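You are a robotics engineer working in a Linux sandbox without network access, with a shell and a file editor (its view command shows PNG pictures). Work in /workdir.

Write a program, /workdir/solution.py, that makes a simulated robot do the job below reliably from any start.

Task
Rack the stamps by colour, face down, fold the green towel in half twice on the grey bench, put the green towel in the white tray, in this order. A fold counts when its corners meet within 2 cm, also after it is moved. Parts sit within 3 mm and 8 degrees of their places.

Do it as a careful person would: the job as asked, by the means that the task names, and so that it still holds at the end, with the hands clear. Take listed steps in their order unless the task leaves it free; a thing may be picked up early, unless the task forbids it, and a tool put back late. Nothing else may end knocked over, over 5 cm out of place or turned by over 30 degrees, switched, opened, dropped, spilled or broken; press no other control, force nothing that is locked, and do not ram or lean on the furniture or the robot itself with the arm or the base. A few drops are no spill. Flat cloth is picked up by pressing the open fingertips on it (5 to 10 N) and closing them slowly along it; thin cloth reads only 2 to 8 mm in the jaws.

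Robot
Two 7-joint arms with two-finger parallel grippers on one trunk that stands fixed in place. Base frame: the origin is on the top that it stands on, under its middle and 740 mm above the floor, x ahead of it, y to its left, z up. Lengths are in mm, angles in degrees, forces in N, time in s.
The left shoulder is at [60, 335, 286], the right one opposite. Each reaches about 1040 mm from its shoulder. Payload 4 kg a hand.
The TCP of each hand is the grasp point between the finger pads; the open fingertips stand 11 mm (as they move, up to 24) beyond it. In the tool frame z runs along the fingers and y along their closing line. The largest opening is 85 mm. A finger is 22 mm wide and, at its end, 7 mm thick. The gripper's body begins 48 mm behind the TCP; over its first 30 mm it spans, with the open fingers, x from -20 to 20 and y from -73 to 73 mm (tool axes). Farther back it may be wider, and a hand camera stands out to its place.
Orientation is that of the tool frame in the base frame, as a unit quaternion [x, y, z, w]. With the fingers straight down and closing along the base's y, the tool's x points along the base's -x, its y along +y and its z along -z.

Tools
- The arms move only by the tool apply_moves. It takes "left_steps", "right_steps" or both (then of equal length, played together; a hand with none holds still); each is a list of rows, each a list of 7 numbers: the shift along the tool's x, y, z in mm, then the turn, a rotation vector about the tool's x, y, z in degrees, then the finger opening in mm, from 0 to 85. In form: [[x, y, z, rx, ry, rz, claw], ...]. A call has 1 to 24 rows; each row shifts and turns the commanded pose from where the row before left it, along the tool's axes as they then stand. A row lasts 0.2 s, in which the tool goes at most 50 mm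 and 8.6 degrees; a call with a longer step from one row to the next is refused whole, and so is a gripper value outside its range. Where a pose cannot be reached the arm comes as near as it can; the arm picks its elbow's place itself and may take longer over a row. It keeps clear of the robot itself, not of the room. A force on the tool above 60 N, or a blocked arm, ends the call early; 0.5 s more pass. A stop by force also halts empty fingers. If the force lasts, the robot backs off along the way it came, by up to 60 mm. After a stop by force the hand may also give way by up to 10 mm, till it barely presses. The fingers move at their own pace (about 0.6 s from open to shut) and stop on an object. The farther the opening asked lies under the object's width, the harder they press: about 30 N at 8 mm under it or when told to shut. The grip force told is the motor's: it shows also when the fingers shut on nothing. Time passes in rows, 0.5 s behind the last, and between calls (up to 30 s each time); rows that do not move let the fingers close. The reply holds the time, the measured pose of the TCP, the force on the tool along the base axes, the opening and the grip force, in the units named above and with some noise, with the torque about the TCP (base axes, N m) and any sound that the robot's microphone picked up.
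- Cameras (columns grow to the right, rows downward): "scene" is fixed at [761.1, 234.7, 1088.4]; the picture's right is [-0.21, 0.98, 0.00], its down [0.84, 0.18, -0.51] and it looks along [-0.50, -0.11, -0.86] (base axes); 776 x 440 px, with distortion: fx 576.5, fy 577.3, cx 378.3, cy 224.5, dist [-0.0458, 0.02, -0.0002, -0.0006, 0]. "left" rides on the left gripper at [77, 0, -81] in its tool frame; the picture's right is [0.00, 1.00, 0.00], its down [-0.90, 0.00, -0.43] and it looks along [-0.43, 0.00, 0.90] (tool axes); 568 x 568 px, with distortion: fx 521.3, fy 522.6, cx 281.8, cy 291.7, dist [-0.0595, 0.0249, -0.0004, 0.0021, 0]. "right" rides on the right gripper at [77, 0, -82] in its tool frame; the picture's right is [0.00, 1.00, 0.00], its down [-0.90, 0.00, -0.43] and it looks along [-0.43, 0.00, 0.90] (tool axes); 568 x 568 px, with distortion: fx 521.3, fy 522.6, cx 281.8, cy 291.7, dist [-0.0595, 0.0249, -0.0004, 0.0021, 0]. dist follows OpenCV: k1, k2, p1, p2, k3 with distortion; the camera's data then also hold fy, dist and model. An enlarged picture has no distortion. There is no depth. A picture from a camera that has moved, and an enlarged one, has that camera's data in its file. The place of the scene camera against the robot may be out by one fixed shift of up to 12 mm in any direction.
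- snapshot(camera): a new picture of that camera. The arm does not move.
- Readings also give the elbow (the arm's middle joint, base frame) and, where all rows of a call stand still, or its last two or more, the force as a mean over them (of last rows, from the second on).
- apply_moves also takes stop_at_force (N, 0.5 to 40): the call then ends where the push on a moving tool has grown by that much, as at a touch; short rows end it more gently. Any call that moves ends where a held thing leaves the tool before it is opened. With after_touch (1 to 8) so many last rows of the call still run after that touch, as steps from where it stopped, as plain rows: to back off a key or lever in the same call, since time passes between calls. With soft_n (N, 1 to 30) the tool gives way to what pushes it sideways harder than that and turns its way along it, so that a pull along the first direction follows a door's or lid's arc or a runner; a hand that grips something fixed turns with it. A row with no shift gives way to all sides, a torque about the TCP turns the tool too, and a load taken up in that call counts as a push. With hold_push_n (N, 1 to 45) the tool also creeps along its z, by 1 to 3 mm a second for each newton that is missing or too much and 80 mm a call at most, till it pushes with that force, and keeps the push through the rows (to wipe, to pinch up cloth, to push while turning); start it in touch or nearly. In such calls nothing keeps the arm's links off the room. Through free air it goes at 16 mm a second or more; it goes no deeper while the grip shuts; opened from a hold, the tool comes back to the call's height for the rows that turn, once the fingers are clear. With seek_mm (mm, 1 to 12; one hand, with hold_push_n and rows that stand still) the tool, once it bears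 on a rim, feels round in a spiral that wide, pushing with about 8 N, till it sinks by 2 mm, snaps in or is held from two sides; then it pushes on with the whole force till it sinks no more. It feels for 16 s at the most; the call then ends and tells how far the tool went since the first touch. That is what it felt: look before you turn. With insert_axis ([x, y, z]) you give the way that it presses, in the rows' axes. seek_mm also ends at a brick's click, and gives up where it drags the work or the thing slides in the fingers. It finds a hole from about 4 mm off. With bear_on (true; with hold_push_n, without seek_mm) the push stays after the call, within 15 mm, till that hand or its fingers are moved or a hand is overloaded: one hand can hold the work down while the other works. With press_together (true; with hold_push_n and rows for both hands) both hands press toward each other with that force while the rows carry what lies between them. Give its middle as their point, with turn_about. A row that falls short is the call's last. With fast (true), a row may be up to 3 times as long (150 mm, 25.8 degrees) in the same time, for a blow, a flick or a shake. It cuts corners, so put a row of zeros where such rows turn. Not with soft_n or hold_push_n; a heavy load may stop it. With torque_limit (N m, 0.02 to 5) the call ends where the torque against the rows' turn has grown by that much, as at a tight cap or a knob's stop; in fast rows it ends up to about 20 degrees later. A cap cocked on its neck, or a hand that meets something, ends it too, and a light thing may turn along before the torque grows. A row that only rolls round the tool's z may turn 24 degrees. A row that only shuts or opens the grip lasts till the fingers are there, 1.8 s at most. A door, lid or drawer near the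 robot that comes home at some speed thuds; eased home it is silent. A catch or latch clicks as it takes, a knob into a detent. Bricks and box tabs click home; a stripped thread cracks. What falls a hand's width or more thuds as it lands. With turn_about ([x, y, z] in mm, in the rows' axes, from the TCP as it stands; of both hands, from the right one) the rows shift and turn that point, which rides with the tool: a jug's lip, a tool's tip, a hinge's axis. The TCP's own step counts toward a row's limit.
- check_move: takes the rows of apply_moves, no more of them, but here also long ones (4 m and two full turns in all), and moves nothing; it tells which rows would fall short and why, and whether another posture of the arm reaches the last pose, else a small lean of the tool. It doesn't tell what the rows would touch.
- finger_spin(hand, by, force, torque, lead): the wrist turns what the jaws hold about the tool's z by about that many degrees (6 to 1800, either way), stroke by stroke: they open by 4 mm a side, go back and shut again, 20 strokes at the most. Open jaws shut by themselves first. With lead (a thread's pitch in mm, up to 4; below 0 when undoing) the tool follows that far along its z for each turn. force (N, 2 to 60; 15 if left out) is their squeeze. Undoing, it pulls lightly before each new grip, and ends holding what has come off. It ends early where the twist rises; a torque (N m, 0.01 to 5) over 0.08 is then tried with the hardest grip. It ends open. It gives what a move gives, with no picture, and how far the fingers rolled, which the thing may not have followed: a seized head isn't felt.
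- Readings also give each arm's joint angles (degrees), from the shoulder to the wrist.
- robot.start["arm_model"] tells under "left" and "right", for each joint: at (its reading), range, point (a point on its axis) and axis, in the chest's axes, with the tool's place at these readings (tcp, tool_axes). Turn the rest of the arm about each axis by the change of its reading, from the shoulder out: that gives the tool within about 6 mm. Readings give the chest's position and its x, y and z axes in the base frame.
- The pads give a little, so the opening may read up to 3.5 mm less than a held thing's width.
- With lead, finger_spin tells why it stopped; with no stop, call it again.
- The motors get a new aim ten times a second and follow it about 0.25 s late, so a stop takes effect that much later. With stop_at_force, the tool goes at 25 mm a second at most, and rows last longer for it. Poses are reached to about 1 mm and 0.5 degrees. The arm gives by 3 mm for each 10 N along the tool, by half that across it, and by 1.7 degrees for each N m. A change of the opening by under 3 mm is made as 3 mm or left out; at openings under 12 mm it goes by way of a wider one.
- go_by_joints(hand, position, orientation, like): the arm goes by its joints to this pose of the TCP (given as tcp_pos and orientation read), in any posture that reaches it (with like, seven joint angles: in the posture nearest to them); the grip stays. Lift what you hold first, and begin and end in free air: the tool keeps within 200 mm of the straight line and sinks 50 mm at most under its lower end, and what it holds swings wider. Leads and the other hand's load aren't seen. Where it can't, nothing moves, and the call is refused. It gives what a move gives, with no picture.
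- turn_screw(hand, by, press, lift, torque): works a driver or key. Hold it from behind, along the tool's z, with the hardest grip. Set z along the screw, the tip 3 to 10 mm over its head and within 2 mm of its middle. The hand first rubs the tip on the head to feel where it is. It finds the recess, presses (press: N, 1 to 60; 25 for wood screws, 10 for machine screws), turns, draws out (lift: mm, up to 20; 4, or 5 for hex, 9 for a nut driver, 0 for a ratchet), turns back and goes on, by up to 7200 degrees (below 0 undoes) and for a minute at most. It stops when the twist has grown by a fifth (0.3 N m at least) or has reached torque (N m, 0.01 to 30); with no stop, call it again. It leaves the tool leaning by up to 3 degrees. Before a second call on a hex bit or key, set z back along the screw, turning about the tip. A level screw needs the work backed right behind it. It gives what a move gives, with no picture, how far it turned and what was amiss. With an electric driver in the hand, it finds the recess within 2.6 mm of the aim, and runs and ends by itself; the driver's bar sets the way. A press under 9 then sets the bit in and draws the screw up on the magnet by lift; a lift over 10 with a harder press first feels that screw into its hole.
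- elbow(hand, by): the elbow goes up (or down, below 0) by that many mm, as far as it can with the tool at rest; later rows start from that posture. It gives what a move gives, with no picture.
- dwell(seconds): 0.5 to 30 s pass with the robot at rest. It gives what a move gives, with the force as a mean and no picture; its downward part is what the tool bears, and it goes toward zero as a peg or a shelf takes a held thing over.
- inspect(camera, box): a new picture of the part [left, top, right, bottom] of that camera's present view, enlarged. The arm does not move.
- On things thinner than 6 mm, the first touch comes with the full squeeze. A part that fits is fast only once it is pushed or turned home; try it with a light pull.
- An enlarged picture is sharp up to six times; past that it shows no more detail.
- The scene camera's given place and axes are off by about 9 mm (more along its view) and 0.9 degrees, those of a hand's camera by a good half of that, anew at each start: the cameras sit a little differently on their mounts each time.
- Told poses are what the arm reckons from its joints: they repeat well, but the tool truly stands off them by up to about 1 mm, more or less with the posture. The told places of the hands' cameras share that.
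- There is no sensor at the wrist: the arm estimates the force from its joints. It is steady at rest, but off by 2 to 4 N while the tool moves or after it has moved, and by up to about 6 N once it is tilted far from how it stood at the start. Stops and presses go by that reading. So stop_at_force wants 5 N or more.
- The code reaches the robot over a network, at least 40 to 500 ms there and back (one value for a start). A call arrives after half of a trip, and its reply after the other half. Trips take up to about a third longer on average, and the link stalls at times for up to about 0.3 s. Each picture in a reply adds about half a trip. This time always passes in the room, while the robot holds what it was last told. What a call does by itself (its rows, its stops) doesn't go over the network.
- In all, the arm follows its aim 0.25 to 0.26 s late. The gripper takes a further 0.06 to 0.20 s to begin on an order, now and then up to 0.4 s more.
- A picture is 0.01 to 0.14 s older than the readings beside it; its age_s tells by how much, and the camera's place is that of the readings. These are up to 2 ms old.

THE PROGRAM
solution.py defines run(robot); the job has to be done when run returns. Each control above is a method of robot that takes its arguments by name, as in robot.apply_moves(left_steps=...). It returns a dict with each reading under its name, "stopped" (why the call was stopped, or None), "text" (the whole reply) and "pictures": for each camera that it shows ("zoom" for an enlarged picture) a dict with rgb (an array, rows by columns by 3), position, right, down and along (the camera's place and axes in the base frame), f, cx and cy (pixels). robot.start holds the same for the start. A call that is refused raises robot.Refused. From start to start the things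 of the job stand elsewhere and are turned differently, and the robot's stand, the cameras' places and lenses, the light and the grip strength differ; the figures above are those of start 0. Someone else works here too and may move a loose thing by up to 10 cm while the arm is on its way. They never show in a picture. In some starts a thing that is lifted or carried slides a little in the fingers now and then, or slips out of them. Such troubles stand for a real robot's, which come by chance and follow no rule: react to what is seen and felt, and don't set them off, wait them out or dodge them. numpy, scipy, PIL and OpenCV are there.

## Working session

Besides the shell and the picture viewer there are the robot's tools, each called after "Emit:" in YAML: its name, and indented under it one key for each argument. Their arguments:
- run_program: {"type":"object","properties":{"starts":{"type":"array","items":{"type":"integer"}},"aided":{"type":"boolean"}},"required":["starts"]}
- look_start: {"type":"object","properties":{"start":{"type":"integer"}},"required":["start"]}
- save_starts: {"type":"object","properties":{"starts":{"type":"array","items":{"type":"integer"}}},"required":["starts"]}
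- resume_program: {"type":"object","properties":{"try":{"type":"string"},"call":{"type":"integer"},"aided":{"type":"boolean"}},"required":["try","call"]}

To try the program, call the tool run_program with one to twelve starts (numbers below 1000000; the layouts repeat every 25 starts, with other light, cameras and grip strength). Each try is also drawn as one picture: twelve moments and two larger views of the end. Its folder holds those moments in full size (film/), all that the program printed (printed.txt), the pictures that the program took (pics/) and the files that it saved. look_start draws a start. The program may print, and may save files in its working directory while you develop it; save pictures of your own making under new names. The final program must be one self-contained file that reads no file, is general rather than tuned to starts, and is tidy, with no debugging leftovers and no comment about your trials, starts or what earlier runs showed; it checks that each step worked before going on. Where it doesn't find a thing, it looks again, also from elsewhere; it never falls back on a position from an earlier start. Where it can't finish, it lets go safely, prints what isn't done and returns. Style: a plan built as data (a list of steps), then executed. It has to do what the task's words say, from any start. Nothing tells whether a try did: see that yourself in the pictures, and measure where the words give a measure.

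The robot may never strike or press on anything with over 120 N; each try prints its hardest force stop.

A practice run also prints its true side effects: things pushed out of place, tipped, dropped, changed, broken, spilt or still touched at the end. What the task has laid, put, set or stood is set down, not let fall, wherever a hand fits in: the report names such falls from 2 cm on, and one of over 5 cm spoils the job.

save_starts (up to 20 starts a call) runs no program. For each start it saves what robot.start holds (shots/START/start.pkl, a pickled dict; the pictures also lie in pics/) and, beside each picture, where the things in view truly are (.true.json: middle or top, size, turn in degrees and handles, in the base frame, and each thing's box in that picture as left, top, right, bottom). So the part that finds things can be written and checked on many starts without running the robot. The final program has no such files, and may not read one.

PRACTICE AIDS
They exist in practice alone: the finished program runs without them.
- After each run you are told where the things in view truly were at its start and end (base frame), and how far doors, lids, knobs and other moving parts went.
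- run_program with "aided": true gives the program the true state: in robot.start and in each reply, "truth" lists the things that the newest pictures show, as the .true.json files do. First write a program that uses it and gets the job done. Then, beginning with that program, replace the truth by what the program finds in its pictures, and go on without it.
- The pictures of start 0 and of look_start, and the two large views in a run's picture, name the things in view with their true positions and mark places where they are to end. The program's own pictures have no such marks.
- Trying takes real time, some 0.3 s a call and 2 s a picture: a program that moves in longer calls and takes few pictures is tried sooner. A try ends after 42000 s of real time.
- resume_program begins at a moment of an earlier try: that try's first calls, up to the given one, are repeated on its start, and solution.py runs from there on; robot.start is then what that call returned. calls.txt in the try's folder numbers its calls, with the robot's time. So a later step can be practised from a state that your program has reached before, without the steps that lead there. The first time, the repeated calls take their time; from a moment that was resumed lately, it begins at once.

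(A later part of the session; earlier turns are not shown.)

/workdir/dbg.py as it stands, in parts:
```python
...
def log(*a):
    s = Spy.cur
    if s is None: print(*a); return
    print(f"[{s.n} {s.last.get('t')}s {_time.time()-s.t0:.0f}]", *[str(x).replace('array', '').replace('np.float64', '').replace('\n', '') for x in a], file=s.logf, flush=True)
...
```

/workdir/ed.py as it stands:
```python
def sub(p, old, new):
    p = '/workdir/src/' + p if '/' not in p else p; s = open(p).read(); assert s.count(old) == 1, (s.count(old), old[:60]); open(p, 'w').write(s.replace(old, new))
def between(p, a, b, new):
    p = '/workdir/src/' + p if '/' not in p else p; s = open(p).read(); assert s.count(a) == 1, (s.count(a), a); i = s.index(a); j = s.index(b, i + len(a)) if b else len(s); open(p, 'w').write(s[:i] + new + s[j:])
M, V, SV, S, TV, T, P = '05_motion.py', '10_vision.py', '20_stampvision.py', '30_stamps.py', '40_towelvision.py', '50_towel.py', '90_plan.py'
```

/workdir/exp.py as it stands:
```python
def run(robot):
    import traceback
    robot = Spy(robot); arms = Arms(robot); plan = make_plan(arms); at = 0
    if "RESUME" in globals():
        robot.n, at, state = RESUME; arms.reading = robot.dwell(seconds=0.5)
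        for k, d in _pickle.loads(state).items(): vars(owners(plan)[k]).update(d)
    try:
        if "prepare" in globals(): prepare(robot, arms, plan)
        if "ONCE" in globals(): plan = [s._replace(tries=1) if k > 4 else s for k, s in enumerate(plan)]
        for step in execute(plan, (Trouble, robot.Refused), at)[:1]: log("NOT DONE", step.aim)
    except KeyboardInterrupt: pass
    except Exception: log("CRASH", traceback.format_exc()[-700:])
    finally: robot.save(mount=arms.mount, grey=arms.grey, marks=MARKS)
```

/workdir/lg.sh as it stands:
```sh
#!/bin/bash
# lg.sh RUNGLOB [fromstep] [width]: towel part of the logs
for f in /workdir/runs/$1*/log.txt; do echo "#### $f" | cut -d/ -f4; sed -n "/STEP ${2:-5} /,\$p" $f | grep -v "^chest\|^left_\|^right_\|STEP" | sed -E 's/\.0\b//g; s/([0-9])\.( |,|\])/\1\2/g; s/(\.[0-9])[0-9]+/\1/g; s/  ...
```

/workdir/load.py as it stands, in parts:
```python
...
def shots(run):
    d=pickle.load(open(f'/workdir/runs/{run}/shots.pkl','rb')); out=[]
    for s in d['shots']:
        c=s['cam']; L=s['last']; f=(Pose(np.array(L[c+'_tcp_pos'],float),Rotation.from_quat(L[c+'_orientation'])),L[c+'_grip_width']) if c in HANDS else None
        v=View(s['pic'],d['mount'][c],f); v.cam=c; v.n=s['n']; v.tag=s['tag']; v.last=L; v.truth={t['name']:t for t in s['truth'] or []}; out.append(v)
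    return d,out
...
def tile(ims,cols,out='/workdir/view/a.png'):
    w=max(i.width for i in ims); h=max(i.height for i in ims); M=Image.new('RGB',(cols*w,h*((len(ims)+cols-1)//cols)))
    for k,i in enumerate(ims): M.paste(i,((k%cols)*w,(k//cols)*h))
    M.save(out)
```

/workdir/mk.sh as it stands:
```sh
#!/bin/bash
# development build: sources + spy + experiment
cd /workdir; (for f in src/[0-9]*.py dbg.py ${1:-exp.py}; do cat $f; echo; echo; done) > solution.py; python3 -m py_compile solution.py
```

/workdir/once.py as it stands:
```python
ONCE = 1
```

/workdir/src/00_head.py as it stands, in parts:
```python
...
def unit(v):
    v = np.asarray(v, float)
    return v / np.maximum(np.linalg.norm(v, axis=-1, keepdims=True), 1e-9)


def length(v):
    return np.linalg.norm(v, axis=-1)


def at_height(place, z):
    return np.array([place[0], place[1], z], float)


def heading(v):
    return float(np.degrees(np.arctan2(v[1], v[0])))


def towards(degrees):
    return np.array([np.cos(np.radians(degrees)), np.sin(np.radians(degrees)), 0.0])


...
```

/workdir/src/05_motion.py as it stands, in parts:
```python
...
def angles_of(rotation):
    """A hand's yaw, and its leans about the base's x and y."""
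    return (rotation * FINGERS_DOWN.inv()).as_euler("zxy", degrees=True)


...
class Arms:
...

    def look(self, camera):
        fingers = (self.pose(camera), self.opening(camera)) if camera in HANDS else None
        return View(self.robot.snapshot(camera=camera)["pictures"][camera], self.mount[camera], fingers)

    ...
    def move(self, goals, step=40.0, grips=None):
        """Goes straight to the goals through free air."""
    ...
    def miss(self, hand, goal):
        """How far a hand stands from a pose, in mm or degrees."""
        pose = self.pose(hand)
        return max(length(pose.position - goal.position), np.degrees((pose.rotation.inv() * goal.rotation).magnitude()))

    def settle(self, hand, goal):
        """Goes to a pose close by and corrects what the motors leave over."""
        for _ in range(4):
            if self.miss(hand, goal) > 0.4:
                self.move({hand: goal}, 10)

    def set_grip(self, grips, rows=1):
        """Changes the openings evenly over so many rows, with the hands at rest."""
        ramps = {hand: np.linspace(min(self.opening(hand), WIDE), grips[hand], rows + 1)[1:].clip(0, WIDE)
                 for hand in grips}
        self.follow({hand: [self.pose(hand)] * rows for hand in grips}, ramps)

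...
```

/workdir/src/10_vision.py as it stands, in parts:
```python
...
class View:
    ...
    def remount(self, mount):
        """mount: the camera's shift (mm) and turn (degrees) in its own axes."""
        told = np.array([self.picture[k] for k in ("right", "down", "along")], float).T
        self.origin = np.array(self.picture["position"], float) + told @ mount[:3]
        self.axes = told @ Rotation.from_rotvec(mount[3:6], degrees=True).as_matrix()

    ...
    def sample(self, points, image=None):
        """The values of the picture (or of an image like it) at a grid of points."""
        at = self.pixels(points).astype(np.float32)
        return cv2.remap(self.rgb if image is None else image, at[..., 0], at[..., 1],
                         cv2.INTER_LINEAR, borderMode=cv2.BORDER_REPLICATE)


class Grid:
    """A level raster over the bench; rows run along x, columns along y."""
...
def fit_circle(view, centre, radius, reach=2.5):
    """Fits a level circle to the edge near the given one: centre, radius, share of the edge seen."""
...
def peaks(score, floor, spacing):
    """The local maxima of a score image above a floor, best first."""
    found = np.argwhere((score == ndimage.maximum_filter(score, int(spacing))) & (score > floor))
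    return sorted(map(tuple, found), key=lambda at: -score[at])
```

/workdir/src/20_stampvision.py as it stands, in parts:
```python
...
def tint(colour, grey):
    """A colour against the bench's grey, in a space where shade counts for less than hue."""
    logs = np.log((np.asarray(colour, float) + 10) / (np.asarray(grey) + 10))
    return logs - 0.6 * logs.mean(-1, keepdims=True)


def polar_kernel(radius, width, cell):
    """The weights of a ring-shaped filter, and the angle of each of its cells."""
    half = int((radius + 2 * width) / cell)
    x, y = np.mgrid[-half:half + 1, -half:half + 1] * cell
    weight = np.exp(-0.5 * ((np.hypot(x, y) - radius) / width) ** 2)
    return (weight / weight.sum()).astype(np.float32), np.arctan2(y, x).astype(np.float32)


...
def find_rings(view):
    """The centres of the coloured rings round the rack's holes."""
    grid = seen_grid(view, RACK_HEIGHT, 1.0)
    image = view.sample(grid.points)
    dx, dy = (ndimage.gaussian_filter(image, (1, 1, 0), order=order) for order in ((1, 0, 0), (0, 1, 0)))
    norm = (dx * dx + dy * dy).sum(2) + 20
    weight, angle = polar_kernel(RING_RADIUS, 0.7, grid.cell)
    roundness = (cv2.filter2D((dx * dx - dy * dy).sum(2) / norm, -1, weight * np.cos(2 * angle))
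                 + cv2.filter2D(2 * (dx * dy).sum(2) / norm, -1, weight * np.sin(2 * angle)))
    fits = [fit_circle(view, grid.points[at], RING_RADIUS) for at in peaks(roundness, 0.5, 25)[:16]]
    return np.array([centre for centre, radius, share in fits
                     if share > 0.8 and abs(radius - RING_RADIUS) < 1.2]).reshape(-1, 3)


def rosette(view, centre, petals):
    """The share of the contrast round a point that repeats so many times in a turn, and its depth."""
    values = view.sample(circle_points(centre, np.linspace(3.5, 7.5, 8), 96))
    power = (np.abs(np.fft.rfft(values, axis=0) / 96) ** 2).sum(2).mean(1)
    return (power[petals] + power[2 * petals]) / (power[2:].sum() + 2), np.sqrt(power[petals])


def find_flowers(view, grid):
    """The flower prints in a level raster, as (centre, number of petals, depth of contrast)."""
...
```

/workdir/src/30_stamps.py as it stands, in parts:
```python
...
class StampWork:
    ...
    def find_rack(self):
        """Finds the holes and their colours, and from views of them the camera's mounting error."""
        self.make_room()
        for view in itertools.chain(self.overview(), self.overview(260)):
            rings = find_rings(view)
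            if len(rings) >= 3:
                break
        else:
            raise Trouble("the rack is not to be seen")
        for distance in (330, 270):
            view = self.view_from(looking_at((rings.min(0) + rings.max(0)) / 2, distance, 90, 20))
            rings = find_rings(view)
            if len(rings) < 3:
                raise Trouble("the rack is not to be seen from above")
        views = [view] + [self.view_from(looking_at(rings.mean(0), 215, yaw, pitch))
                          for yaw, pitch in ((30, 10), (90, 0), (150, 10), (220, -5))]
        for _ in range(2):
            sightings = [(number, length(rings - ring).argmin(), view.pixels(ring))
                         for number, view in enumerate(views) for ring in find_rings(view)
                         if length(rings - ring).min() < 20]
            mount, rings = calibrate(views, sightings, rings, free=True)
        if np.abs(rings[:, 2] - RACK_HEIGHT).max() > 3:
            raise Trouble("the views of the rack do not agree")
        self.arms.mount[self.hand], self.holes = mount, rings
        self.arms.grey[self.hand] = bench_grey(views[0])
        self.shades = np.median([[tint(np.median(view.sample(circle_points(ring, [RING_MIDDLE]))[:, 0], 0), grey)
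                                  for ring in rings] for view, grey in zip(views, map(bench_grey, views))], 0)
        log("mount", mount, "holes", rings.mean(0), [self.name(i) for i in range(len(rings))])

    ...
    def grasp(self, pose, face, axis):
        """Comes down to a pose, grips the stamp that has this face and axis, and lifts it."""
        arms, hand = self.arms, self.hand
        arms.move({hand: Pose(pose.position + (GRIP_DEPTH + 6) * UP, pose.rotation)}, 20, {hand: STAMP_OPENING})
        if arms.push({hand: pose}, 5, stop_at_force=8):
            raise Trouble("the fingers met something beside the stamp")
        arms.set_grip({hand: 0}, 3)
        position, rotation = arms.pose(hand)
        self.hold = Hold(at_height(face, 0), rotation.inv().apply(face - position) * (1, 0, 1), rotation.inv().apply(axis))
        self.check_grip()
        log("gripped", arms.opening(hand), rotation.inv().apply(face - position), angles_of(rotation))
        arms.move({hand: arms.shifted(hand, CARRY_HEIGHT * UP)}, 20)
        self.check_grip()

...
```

```bash
cd /workdir && python3 - <<'E'
exec(open('ed.py').read())
sub(M, '''    def look(self, camera):
''', '''    def pause(self):
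        """Lets the arms come to rest, and reads them again."""
        self.reading = self.robot.dwell(seconds=0.5)

    def look(self, camera):
        self.pause()
''')
sub(M, '''        for _ in range(4):
            if self.miss(hand, goal) > 0.4:
                self.move({hand: goal}, 10)
''', '''        for _ in range(4):
            self.pause()
            if self.miss(hand, goal) < 0.5:
                break
            self.move({hand: goal}, 10)
''')
sub(S, '''        arms.set_grip({hand: 0}, 3)
''', '''        arms.set_grip({hand: 0}, 3)
        arms.pause()
''')
between(SV, '    weight, angle = polar_kernel(RING_RADIUS, 0.7', 'def rosette', '''    even, odd = (dx * dx - dy * dy).sum(2) / norm, 2 * (dx * dy).sum(2) / norm
    kernels = [polar_kernel(RING_RADIUS + more, 0.7, grid.cell) for more in (-1.2, 0, 1.2)]
    roundness = np.max([cv2.filter2D(even, -1, weight * np.cos(2 * angle)) + cv2.filter2D(odd, -1, weight * np.sin(2 * angle))
                        for weight, angle in kernels], 0)
    fits = [fit_circle(view, grid.points[at], RING_RADIUS) for at in peaks(roundness, 0.5, 25)[:16]]
    return np.array([centre for centre, radius, share in fits
                     if share > 0.8 and abs(radius - RING_RADIUS) < 2.2]).reshape(-1, 3)


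''')
sub(S, "if np.abs(rings[:, 2] - RACK_HEIGHT).max() > 3:", "if len(sightings) < 3 * len(rings) or np.abs(rings[:, 2] - RACK_HEIGHT).max() > 3:")
E
python3 - <<'E'
exec(open('/workdir/load.py').read())
d,vs=shots('025_start117'); vs=[v for v in vs if v.tag==0][:7]
for v in vs:
    v.remount(np.zeros(6)); r=find_rings(v); print(v.n,len(r),end='; ')
E
./mk.sh "once.py exp.py"
```

```text
4 9; 6 9; 8 9; 10 9; 12 9; 14 9; 17 9; 
```

Emit:
run_program:
  starts: [117,118,120,121]
  aided: true

```text
start 117: the program ran to its end; ended at 588 s after 333 calls; force stops 0; side effects: none; picture: runs/029_start117/film.png
truly, at the start (base frame, mm): red clay stamp middle [338.0, -52.0, 25.0], turned 16.0 degrees; orange clay stamp middle [176.0, -295.0, 25.0], turned -108.0 degrees; yellow clay stamp middle [336.0, -246.0, 25.0], turned 160.0 degrees; green clay stamp middle [222.0, 15.0, 25.0], turned 88.0 degrees; blue clay stamp middle [381.0, -101.0, 25.0], turned 72.0 degrees; purple clay stamp middle [220.0, -213.0, 25.0], turned 91.0 degrees; pink clay stamp middle [402.0, -274.0, 25.0], turned 95.0 degrees; white clay stamp middle [310.0, -374.0, 25.0], turned -58.0 degrees; black clay stamp middle [282.0, -140.0, 25.0], turned 61.0 degrees; green towel middle [209.0, 184.0, 18.0], its own corners [[318.0, 251.0, 1.0], [208.0, 225.0, 1.0], [61.0, 228.0, 9.0], [128.0, 68.0, 1.0]], 28% lying open; towel tray top [250.0, 510.0, 4.0], turned 90.0 degrees
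truly, at the end (base frame, mm): red clay stamp middle [96.0, -214.0, 33.0], turned -29.0 degrees; orange clay stamp middle [96.0, -171.0, 33.0], turned -108.0 degrees; yellow clay stamp middle [96.0, -127.0, 33.0], turned 160.0 degrees; green clay stamp middle [140.0, -215.0, 33.0], turned 103.0 degrees; blue clay stamp middle [140.0, -171.0, 33.0], turned 72.0 degrees; purple clay stamp middle [141.0, -126.0, 33.0], turned 90.0 degrees; pink clay stamp middle [184.0, -215.0, 33.0], turned 4.0 degrees; white clay stamp middle [184.0, -170.0, 33.0], turned -163.0 degrees; black clay stamp middle [184.0, -126.0, 33.0], turned 76.0 degrees; green towel middle [267.0, 49.0, 3.0], its own corners [[262.0, -197.0, 3.0], [425.0, 42.0, 1.0], [200.0, 286.0, 1.0], [401.0, 80.0, 6.0]], 59% lying open; grey bench top [100.0, 150.0, 0.0], turned 90.0 degrees; towel tray top [250.0, 510.0, 4.0], turned 90.0 degrees; white tray middle [250.0, 510.0, 15.0], turned 90.0 degrees
take the towel by a short side: the right hand has no hold of the towel

start 118: the program ran to its end; ended at 620 s after 328 calls; force stops 0; side effects: none; picture: runs/029_start118/film.png
truly, at the start (base frame, mm): red clay stamp middle [265.0, -38.0, 25.0], turned -86.0 degrees; orange clay stamp middle [240.0, -220.0, 25.0], turned 74.0 degrees; yellow clay stamp middle [371.0, -77.0, 25.0], turned -107.0 degrees; green clay stamp middle [179.0, -42.0, 25.0], turned -139.0 degrees; blue clay stamp middle [220.0, -168.0, 25.0], turned -106.0 degrees; purple clay stamp middle [335.0, -133.0, 25.0], turned 101.0 degrees; pink clay stamp middle [292.0, -298.0, 25.0], turned 121.0 degrees; white clay stamp middle [196.0, -345.0, 25.0], turned -14.0 degrees; black clay stamp middle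 [274.0, -137.0, 25.0], turned -11.0 degrees; green towel middle [160.0, 160.0, 19.0], its own corners [[250.0, 249.0, 1.0], [161.0, 201.0, 1.0], [11.0, 178.0, 1.0], [166.0, 1.0, 1.0]], 30% lying open; towel tray top [250.0, 510.0, 4.0], turned 90.0 degrees
truly, at the end (base frame, mm): red clay stamp middle [97.0, -214.0, 33.0], turned -41.0 degrees; orange clay stamp middle [96.0, -171.0, 33.0], turned 89.0 degrees; yellow clay stamp middle [97.0, -126.0, 33.0], turned -107.0 degrees; green clay stamp middle [140.0, -213.0, 33.0], turned -35.0 degrees; blue clay stamp middle [141.0, -170.0, 33.0], turned -106.0 degrees; purple clay stamp middle [140.0, -126.0, 33.0], turned 101.0 degrees; pink clay stamp middle [184.0, -214.0, 33.0], turned 120.0 degrees; white clay stamp middle [184.0, -170.0, 33.0], turned -74.0 degrees; black clay stamp middle [185.0, -126.0, 33.0], turned -11.0 degrees; green towel middle [292.0, 38.0, 4.0], its own corners [[243.0, -205.0, 1.0], [430.0, -3.0, 2.0], [207.0, 264.0, 14.0], [436.0, 128.0, 1.0]], 55% lying open; grey bench top [100.0, 150.0, 0.0], turned 90.0 degrees; towel tray top [250.0, 510.0, 4.0], turned 90.0 degrees; white tray middle [250.0, 510.0, 15.0], turned 90.0 degrees
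take the towel by a short side: the right hand has no hold of the towel

start 120: the program ran to its end; ended at 825 s after 476 calls; force stops 0; side effects: none; picture: runs/029_start120/film.png
truly, at the start (base frame, mm): red clay stamp middle [404.0, -58.0, 25.0], turned 62.0 degrees; orange clay stamp middle [213.0, -247.0, 25.0], turned -27.0 degrees; yellow clay stamp middle [397.0, -170.0, 25.0], turned -81.0 degrees; green clay stamp middle [222.0, -106.0, 25.0], turned 131.0 degrees; blue clay stamp middle [225.0, -151.0, 25.0], turned -137.0 degrees; purple clay stamp middle [298.0, -206.0, 25.0], turned -80.0 degrees; pink clay stamp middle [375.0, -363.0, 25.0], turned 106.0 degrees; white clay stamp middle [385.0, -254.0, 25.0], turned 150.0 degrees; black clay stamp middle [352.0, -133.0, 25.0], turned 149.0 degrees; green towel middle [186.0, 153.0, 19.0], its own corners [[283.0, 218.0, 1.0], [162.0, 209.0, 1.0], [57.0, 199.0, 1.0], [165.0, -4.0, 1.0]], 30% lying open; towel tray top [250.0, 510.0, 4.0], turned 90.0 degrees
truly, at the end (base frame, mm): red clay stamp middle [96.0, -213.0, 33.0], turned -89.0 degrees; orange clay stamp middle [96.0, -171.0, 33.0], turned -12.0 degrees; yellow clay stamp middle [96.0, -126.0, 33.0], turned -81.0 degrees; green clay stamp middle [140.0, -213.0, 33.0], turned -124.0 degrees; blue clay stamp middle [140.0, -171.0, 33.0], turned -138.0 degrees; purple clay stamp middle [140.0, -126.0, 33.0], turned -94.0 degrees; pink clay stamp middle [185.0, -214.0, 33.0], turned -13.0 degrees; white clay stamp middle [184.0, -171.0, 33.0], turned 151.0 degrees; black clay stamp middle [185.0, -126.0, 33.0], turned 164.0 degrees; green towel middle [286.0, 31.0, 3.0], its own corners [[282.0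, -213.0, 1.0], [439.0, 17.0, 18.0], [178.0, 264.0, 8.0], [406.0, 90.0, 2.0]], 58% lying open; grey bench top [100.0, 150.0, 0.0], turned 90.0 degrees; towel tray top [250.0, 510.0, 4.0], turned 90.0 degrees; white tray middle [250.0, 510.0, 15.0], turned 90.0 degrees
rack the stamps by colour, face down: the red stamp does not go into its hole
rack the stamps by colour, face down: the red stamp does not go into its hole
take the towel by a short side: the right hand has no hold of the towel

start 121: the program ran to its end; ended at 1527 s after 847 calls; force stops 0; side effects: none; picture: runs/029_start121/film.png
truly, at the start (base frame, mm): red clay stamp middle [410.0, -84.0, 25.0], turned -36.0 degrees; orange clay stamp middle [145.0, -282.0, 25.0], turned -45.0 degrees; yellow clay stamp middle [307.0, -147.0, 25.0], turned 100.0 degrees; green clay stamp middle [289.0, 38.0, 25.0], turned 37.0 degrees; blue clay stamp middle [261.0, -91.0, 25.0], turned -178.0 degrees; purple clay stamp middle [381.0, -168.0, 25.0], turned 79.0 degrees; pink clay stamp middle [321.0, -191.0, 25.0], turned -23.0 degrees; white clay stamp middle [264.0, -372.0, 25.0], turned 63.0 degrees; black clay stamp middle [218.0, 12.0, 25.0], turned 117.0 degrees; green towel middle [202.0, 169.0, 18.0], its own corners [[317.0, 224.0, 1.0], [219.0, 210.0, 1.0], [53.0, 237.0, 1.0], [157.0, 105.0, 31.0]], 23% lying open; towel tray top [250.0, 510.0, 4.0], turned 90.0 degrees
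truly, at the end (base frame, mm): red clay stamp middle [349.0, 55.0, 25.0], turned -94.0 degrees; orange clay stamp middle [97.0, -170.0, 33.0], turned -74.0 degrees; yellow clay stamp middle [96.0, -126.0, 33.0], turned 85.0 degrees; green clay stamp middle [141.0, -214.0, 33.0], turned 37.0 degrees; blue clay stamp middle [140.0, -170.0, 33.0], turned -164.0 degrees; purple clay stamp middle [140.0, -127.0, 33.0], turned 79.0 degrees; pink clay stamp middle [184.0, -214.0, 33.0], turned -23.0 degrees; white clay stamp middle [184.0, -170.0, 33.0], turned -57.0 degrees; black clay stamp middle [185.0, -126.0, 33.0], turned 117.0 degrees; green towel middle [202.0, 169.0, 18.0], its own corners [[317.0, 224.0, 1.0], [219.0, 210.0, 1.0], [53.0, 237.0, 1.0], [157.0, 105.0, 31.0]], 23% lying open; towel tray top [250.0, 510.0, 4.0], turned 90.0 degrees
rack the stamps by colour, face down: the red stamp does not go into its hole
rack the stamps by colour, face down: the red stamp does not go into its hole
rack the stamps by colour, face down: the red stamp does not go into its hole
rack the stamps by colour, face down: the red stamp does not go into its hole
rack the stamps by colour, face down: the red stamp does not go into its hole
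rack the stamps by colour, face down: the red stamp does not go into its hole
rack the stamps by colour, face down: the red stamp does not go into its hole
rack the stamps by colour, face down: the red stamp does not go into its hole
```

```bash
cd /workdir; cat > sl.sh <<'E'
#!/bin/bash
# sl.sh RUNPREFIX: summary of the stamp part
for f in /workdir/runs/$1*/log.txt; do echo "## $(echo $f | cut -d/ -f4) downs $(grep -c '\] down' $f) seeks $(grep -c '\] seek' $f) noflower $(grep -c 'aim False' $f)"; sed -n '1,/STEP 5 /p' $f | grep "TROUBLE\|CRASH" | cut -c1-${2:-200}; done
E
chmod +x sl.sh; ./sl.sh 029 900; grep -h "survey\|aim\|down" runs/029_start117/log.txt | cut -c1-220 | head -22; ./lg.sh 029
```

```text
## 029_start117 downs 11 seeks 0 noflower 9
## 029_start118 downs 12 seeks 2 noflower 9
## 029_start120 downs 18 seeks 4 noflower 16
[257 402.4s 424] TROUBLE rack the stamps by colour, face down the red stamp does not go into its hole
[335 553.6s 596] TROUBLE rack the stamps by colour, face down the red stamp does not go into its hole
## 029_start121 downs 42 seeks 17 noflower 41
[296 451.8s 466] TROUBLE rack the stamps by colour, face down the red stamp does not go into its hole
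[376 601.4s 636] TROUBLE rack the stamps by colour, face down the red stamp does not go into its hole
[456 752.6s 798] TROUBLE rack the stamps by colour, face down the red stamp does not go into its hole
[529 900.1s 962] TROUBLE rack the stamps by colour, face down the red stamp does not go into its hole
[606 1051.0s 1114] TROUBLE rack the stamps by colour, face down the red stamp does not go into its hole
[684 1202.5s 1265] TROUBLE rack the stamps by colour, face down the red stamp does not go into its hole
[756 1351.2s 1418] TROUBLE rack the stamps by colour, face down the red stamp does not go into its hole
[842 1512.5s 1579] TROUBLE rack the stamps by colour, face down the red stamp does not go into its hole
[23 38.2s 33] STEP 1 rack the stamps by colour, face down
[43 88.4s 105] survey {'blue': (7, 3), 'green': (6, 3), 'yellow': (5, 4), 'purple': (8, 4), 'red': (3, 3), 'black': (11, 3), 'orange': (4, 1), 'white': (10, 2), 'pink': (9, 3)} 9 0
[56 113.7s 126] aim False [-0.13  0.5 ] [0.  0.6] 0.88
[60 121.6s 135] down [  0.34   0.64 -22.18]
[74 143.0s 156] aim False [-0.37  0.37] [-0.72 -0.06] 0.89
[78 151.2s 164] down [  0.04  -0.4  -21.9 ]
[92 169.2s 181] aim [ 1.02 -0.31] [-0.25  0.25] [0.33 0.86] 0.89
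[102 181.7s 192] down [-0.07  0.02 -1.72]
[105 184.1s 196] aim [ 0.05 -0.2 ] [ 0.   -0.12] [0.28 0.76] 0.85
[109 192.1s 204] down [  0.03   0.22 -21.82]
[123 210.6s 223] aim False [-0.37  0.63] [-0.13  0.1 ] 0.85
[134 225.6s 238] down [ -0.32  -0.22 -22.28]
[148 245.3s 257] aim False [-0.63  0.63] [-0.66  0.45] 0.88
[159 260.1s 272] down [ -0.32  -0.13 -21.95]
[173 279.9s 292] aim False [ 3.12 -5.5 ] [ 0.12 -0.43] 0.74
[183 292.2s 304] down [0.71 0.24 0.07]
[186 294.6s 308] aim False [-2.88  5.25] [-0.07 -0.58] 0.83
[197 309.6s 324] down [  0.16  -0.55 -22.08]
[211 328.7s 343] aim False [-1.  1.] [-0.21  0.23] 0.88
[215 336.7s 351] down [  0.22  -0.03 -21.97]
[229 360.7s 374] aim False [-1.13  1.13] [-0.01  0.81] 1.0
[233 368.7s 382] down [  0.1   -0.08 -22.07]
029_start117
279 elbow right [32.7, 28.9, 27.5]
286 pinch right [321 253 0] -129.0 180 0 0 T[[318,251,1],[208,225,1],[61,228,9],[128,68,1]]
289 hold [1.9]
291 hold [1.9]
296 kite [242.3 78.3 0 ] 361.2 95.1 T[[328,-299,1],[325,-27,4],[246,77,1],[326,-22,1]]
299 hold [1.9]
304 kite [232.8 112.4 0 ] 394.3 103.6 T[[327,-293,1],[315,-14,1],[262,99,2],[286,1,12]]
307 pinch left [232 115 0] -77.8 180 0 -10 T[[327,-293,1],[315,-14,1],[262,99,2],[286,1,12]]
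310 hold [2.4]
311 hold [2.4, 1.9]
314 taut 438.8 [0.3 -5.4 0 ] [-0.4 1.8 0.7] T[[262,-227,256],[259,-6,91],[268,272,262],[261,43,112]]
316 hold [2.4, 1.9]
321 triangle [(([215, 240]), 71, 27), (([422, 27]), 105, 313), (([194, 188]), 105, 60), (([399, 76]), 122, 264)] T[[235,-199,4],[424,23,1],[194,278,1],[400,73,4]]
324 pinch right [399 75 0] -167.8 180 0 0 T[[235,-199,4],[424,23,1],[194,278,1],[400,73,4]]
327 hold [0]
327 TROUBLE take the towel by a short side the right hand has no hold of the towel
333 NOT DONE take the towel by a short side
029_start118
281 elbow right [34.5, 29.6, 30.9]
288 pinch right [249 248 0] -146.0 180 0 0 T[[250,249,1],[161,201,1],[11,178,1],[166,1,1]]
291 hold [2.8]
293 hold [1.9]
298 kite [269.6 156.3 0 ] 435.7 88.9 T[[306,-300,29],[244,-15,8],[270,156,3],[386,60,6]]
299 elbow left [-7.1, 19.5, -29.4]
302 pinch left [269 155 0] -87.5 180 0 -10 T[[306,-300,29],[244,-15,8],[270,156,3],[386,60,6]]
305 hold [2.5]
306 hold [2.5, 1.9]
309 taut 441.0 [-1.5 -1.5 -0.4] [-2 2.2 0 ] T[[261,-214,290],[269,-34,105],[272,259,302],[282,91,76]]
311 hold [2.5, 1.9]
316 triangle [(([182, 244]), 58, 26), (([215, 238]), 68, 28), (([433, 117]), 105, 268), (([421, -18]), 109, 345)] T[[240,-209,1],[422,-17,2],[204,253,36],[434,116,1]]
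319 pinch right [433 116 0] -165.2 180 0 0 T[[240,-209,1],[422,-17,2],[204,253,36],[434,116,1]]
322 hold [0]
322 TROUBLE take the towel by a short side the right hand has no hold of the towel
328 NOT DONE take the towel by a short side
029_start120
430 elbow right [34.7, 29.9, 31.4]
437 pinch right [304 204 0] -172.2 180 0 0 T[[283,218,1],[162,209,1],[57,199,1],[165,-4,1]]
440 hold [2.8]
442 hold [2.8]
447 kite [405.1 138.2 0 ] 427.8 78.0 T[[302,-303,7],[239,-67,1],[402,137,13],[279,-59,1]]
450 pinch left [404 140 0] -110.1 180 0 0 T[[302,-303,7],[239,-67,1],[402,137,13],[279,-59,1]]
453 hold [2.8]
454 hold [2.8, 2.8]
457 taut 442.2 [1.3 -2.5 1.5] [-1.2 0.2 1.5] T[[255,-222,271],[272,-36,81],[263,272,294],[266,57,101]]
459 hold [2.8, 2.8]
464 triangle [(([231, 210]), 66, 53), (([193, 183]), 99, 67), (([401, 81]), 114, 262), (([447, -3]), 144, 352)] T[[264,-220,1],[442,-10,18],[200,267,27],[402,81,2]]
467 pinch right [402 82 0] -165.1 180 0 0 T[[264,-220,1],[442,-10,18],[200,267,27],[402,81,2]]
470 hold [0.7]
470 TROUBLE take the towel by a short side the right hand has no hold of the towel
476 NOT DONE take the towel by a short side
029_start121
```

```bash
cd /workdir && grep -h "aim\|down\|grip" runs/029_start121/log.txt | cut -c1-150 | sed -n '28,52p'; python3 - <<'E'
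exec(open('load.py').read())
ims=[]
for run,ns in (('029_start117',(56,74,92,173,229)),('029_start121',None)):
    d,vs=shots(run)
    sel=[v for v in vs if v.tag==1 and v.fingers and v.fingers[1]<25]
    sel=[v for v in sel if v.n in ns] if ns else sel[8:13]
    print([v.n for v in sel])
    ims+=[Image.fromarray(v.rgb.astype('uint8')).crop((150,170,420,568)) for v in sel]
tile(ims,5)
E
```

```text
[191 287.6s 297] aim False [-1.13  1.5 ] [-0.17  0.15] 0.92
[195 295.1s 305] down [ -0.03   0.39 -22.5 ]
[197 297.9s 307] grip ((62.41252828570832), 0, 135, 135)
[204 307.1s 314] gripped 22.0 [ 0.12  0.24 54.05] [134.82   0.27  -0.24]
[209 313.6s 322] aim False [-1.25  0.38] [-0.4   0.03] 0.88
[220 327.7s 337] down [ -0.28  -0.35 -22.78]
[222 330.1s 339] grip ((61.802272695120166), 0, 135, 135)
[229 339.6s 347] gripped 21.6 [ 0.68 -0.23 53.95] [134.97  -0.19   0.45]
[234 345.8s 355] aim False [-0.75  0.5 ] [-0.18 -0.27] 0.89
[245 359.6s 370] down [  0.24  -0.57 -21.66]
[247 361.9s 371] grip ((58.2771825264389), 20, 165, 120)
[254 371.2s 379] gripped 22.0 [-15.61   0.25  53.45] [165.61  -5.19 -19.56]
[259 378.6s 387] aim False [ 2.37 -5.88] [-0.49 -0.82] 0.74
[269 389.9s 399] down [ 0.43 -0.52  0.07]
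[272 392.2s 403] aim False [ 2.25 -5.  ] [-0.19 -0.94] 0.85
[278 399.6s 410] down [-0.21 -0.18  0.27]
[281 401.8s 413] aim False [ 1.62 -3.37] [-0.38 -0.92] 0.9
[285 407.7s 419] down [ 0.22 -0.27  0.11]
[289 427.3s 441] aim False [ 2.13 -2.75] [-0.36 -0.65] 0.9
[295 434.6s 448] down [-0.12 -0.13  0.11]
[296 451.8s 466] TROUBLE rack the stamps by colour, face down the red stamp does not go into its hole
[301 464.3s 478] STEP 1 rack the stamps by colour, face down
[319 499.1s 519] grip ((58.2771825264389), 20, 165, 120)
[327 515.3s 532] gripped 21.6 [-15.62  -0.29  54.29] [166.03  -4.99 -19.49]
[332 522.7s 541] aim False [ 1.88 -5.62] [-0.27 -0.67] 0.67
[56, 74, 92, 173, 229]
[209, 234, 259, 272, 281]
```

View /workdir/view/a.png

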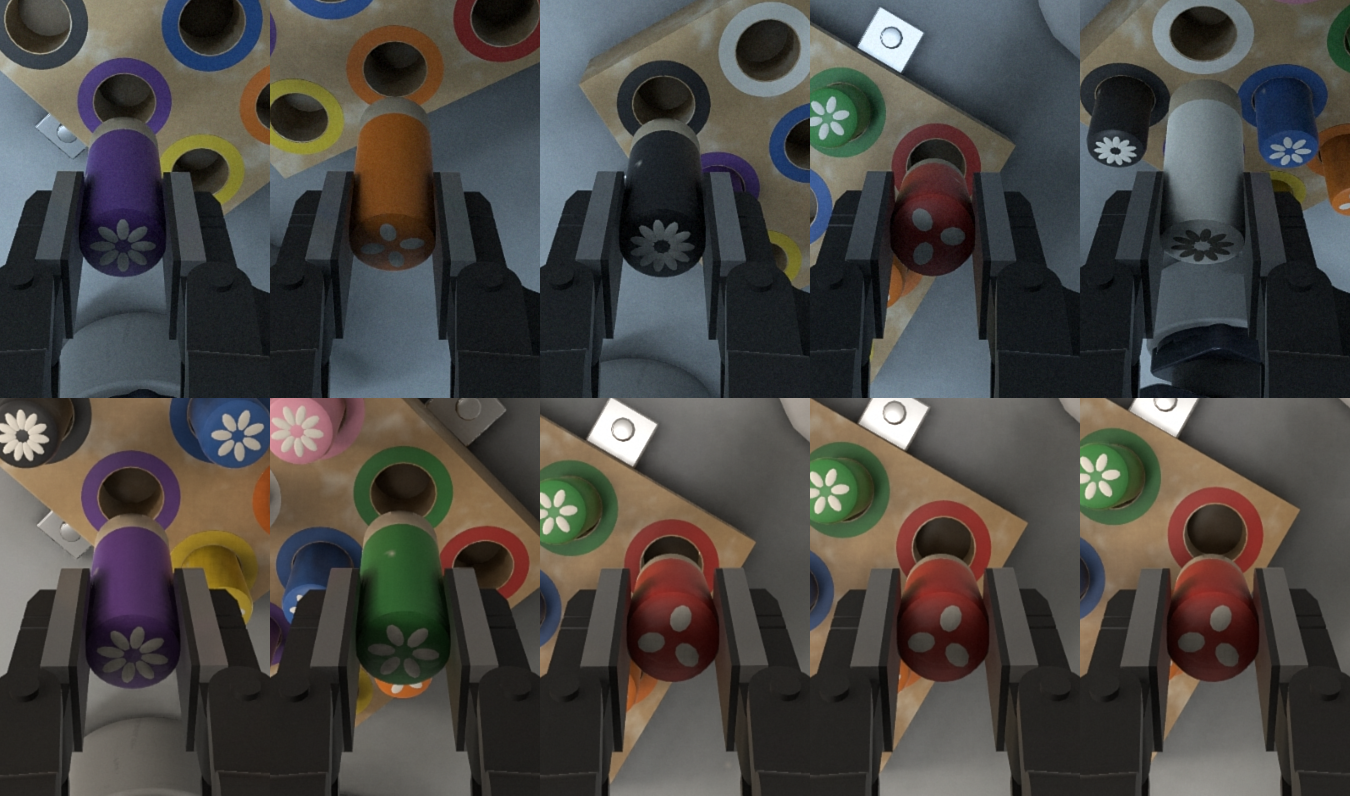

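```bash
cd /workdir && cat > t_aim.py <<'E'
exec(open('load.py').read())
import re,os
def cases(runs):
    out=[]
    for run in runs:
        d,vs=shots(run); L=open(f'runs/{run}/log.txt').read().split('\n'); face=None
        for l in L:
            if '] ==' in l: nm=l.split()[-2]
            if '] gripped' in l: face=np.array(re.findall(r'\[([^\]]*)\]',l)[1].split(),float)*(1,0,1)
            if '] aim' in l and face is not None:
                n=int(l[1:].split()[0]); v=next(v for v in vs if v.n==n); p=v.fingers[0]; out.append((run[-3:],nm,v,p.position+p.rotation.apply(face),d['grey']['left'])); face=None
    return out
PET=dict(zip('red orange yellow green blue purple pink white black'.split(),range(3,12)))
def find_die2(view, centre, reach, grey):
    places = Grid(centre - reach, centre + reach, centre[2], 0.125).points.reshape(-1, 1, 3)
    spokes = np.array([towards(heading(view.origin - centre) + angle) for angle in np.linspace(-60, 60, 41)])
    die, body = (tint(view.sample(places + (STAMP_RADIUS + out) * spokes), grey) for out in (0.35, -0.35))
    s=length((die - body).mean(1))
    return places[s.argmax(), 0], s.max()
for r,nm,v,face,grey in cases(['029_start117','029_start118','029_start120','029_start121']):
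    top=face+50*UP; f=unit((v.origin-top)*(1,1,0)); A=np.array([f,np.cross(UP,f)])
    fit=optimize.minimize(lambda xy:-rosette(v,at_height(xy,top[2]),PET[nm])[0],top[:2],method='Nelder-Mead',options=dict(xatol=0.02,fatol=1,initial_simplex=top[:2]+0.5*np.eye(3,2)))
    die,s=find_die2(v,face+9*UP,5,grey)
    print(r,nm[:3],round(length(angles_of(v.fingers[0].rotation)[1:])),'fl',(A[:,:2]@(fit.x-top[:2])).round(1),np.round(rosette(v,at_height(fit.x,top[2]),PET[nm]),2),[p for _,p,_ in find_flowers(v,Grid(top-20,top+20,top[2],0.4))],'die',(A@(die-face)).round(1),round(s,2))
E
python3 t_aim.py
```

```text
117 pur 0 fl [0.9 0. ] [ 0.57 11.84] [] die [-0.5  0.3] 0.41
117 ora 10 fl [1.1 0.3] [ 0.55 10.54] [] die [-0.6  0.1] 0.56
117 bla 0 fl [0.9 0.5] [ 0.64 13.7 ] [11] die [-0.3  0.1] 0.57
117 gre 9 fl [0.7 0.6] [ 0.64 13.1 ] [] die [-0.8  0.4] 0.45
117 yel 0 fl [ 0.5 -0. ] [0.45 9.67] [] die [-1.1  0.2] 0.42
117 red 20 fl [0.1 0.4] [ 0.67 16.31] [] die [0.8 0.4] 0.57
117 blu 0 fl [-0.1  0.3] [ 0.59 11.  ] [] die [-1.5  0.1] 0.5
117 whi 20 fl [0.3 0.1] [ 0.62 15.18] [] die [-1.6 -0. ] 0.18
117 pin 10 fl [-0.5  0.3] [0.16 4.37] [] die [4.  0.1] 0.16
118 blu 0 fl [-0.8  1.2] [ 0.59 10.84] [] die [-0.8  0.6] 0.46
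118 ora 0 fl [-0.1  0.9] [ 0.59 12.33] [] die [-0.4  0.6] 0.51
118 gre 10 fl [0.1 0.3] [ 0.79 17.86] [6] die [-0.2  0.3] 0.43
118 bla 0 fl [-0.9  0.5] [ 0.69 12.32] [11] die [-1.   0.3] 0.5
118 red 20 fl [-0.6  1.3] [ 0.47 10.21] [] die [-0.9  1.2] 0.56
118 whi 10 fl [-1.6 -0.9] [0.12 6.1 ] [10] die [4.4 1.1] 0.22
118 pur 10 fl [-0.7  0.9] [ 0.64 11.74] [] die [2.6 0.8] 0.42
118 pin 0 fl [-0.7  1.3] [0.11 3.61] [] die [3.9 0.8] 0.24
118 yel 0 fl [-0.7  0.8] [0.42 8.46] [] die [-0.9  0.5] 0.42
120 blu 0 fl [-0.5  0.5] [ 0.63 11.63] [] die [-0.8  0.4] 0.42
120 gre 10 fl [ 0.3 -0.5] [ 0.78 16.52] [6] die [-0.4 -0.3] 0.41
120 ora 0 fl [-0.9 -0.3] [ 0.59 11.5 ] [] die [-0.8 -0.4] 0.48
120 pur 0 fl [-0.5  0.2] [ 0.66 12.42] [] die [-0.8  0.4] 0.35
120 bla 0 fl [ 0.1 -0.2] [ 0.64 12.94] [11] die [-0.3 -0.2] 0.46
120 yel 0 fl [ 0.2 -0.2] [0.38 8.69] [] die [-0.3 -0.1] 0.4
120 whi 0 fl [0.3 0.3] [ 0.61 14.1 ] [] die [0.  0.2] 0.18
120 red 20 fl [-0.3  0.5] [ 0.59 15.2 ] [] die [ 1. -0.] 0.49
120 red 20 fl [ 0.4 -0.1] [ 0.68 16.04] [] die [1.6 0.2] 0.47
120 red 20 fl [-0.4  0.2] [ 0.6  15.87] [] die [1.2 0.3] 0.48
120 pin 20 fl [-1.6  0.3] [0.09 2.91] [] die [-1.2  0.1] 0.13
121 ora 31 fl [ 0.5 -0.8] [0.18 4.79] [] die [-1.9 -0.3] 0.52
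121 blu 0 fl [ 1.1 -0.4] [ 0.58 14.62] [] die [-0.  -0.2] 0.53
121 yel 1 fl [ 1.  -0.3] [ 0.49 10.28] [] die [-0.3 -0.4] 0.45
121 pin 0 fl [ 1.  -0.6] [0.13 4.61] [] die [ 4.1 -0.7] 0.3
121 bla 0 fl [ 0.9 -0.5] [ 0.67 12.65] [11] die [-0.3 -0.3] 0.58
121 whi 10 fl [-0.9 -0.6] [ 0.59 16.33] [] die [ 3.5 -0.2] 0.28
121 pur 0 fl [-0.6 -0.8] [ 0.63 12.31] [] die [-1.3 -0.6] 0.43
121 gre 0 fl [-0.1 -0.3] [ 0.69 13.19] [] die [-1.1 -0.2] 0.42
121 red 20 fl [ 0.5 -0.7] [ 0.6  17.79] [] die [ 1.5 -0.6] 0.66
121 red 20 fl [ 0.5 -0.8] [ 0.69 16.05] [] die [ 1.2 -0.5] 0.67
121 red 20 fl [ 0.  -0.9] [ 0.64 18.89] [] die [ 1.  -0.5] 0.64
121 red 20 fl [ 0.4 -0.8] [ 0.62 15.98] [] die [ 1.3 -0.4] 0.65
121 red 20 fl [-0.  -0.8] [ 0.68 16.73] [] die [ 0.9 -0.5] 0.65
121 red 20 fl [ 0.1 -0.9] [ 0.62 16.26] [] die [ 1.3 -0.6] 0.66
121 red 20 fl [-0.4 -0.3] [ 0.68 17.37] [] die [ 0.5 -0.2] 0.63
121 red 20 fl [-0.8 -1.1] [ 0.62 17.62] [] die [ 0.2 -1. ] 0.63
```

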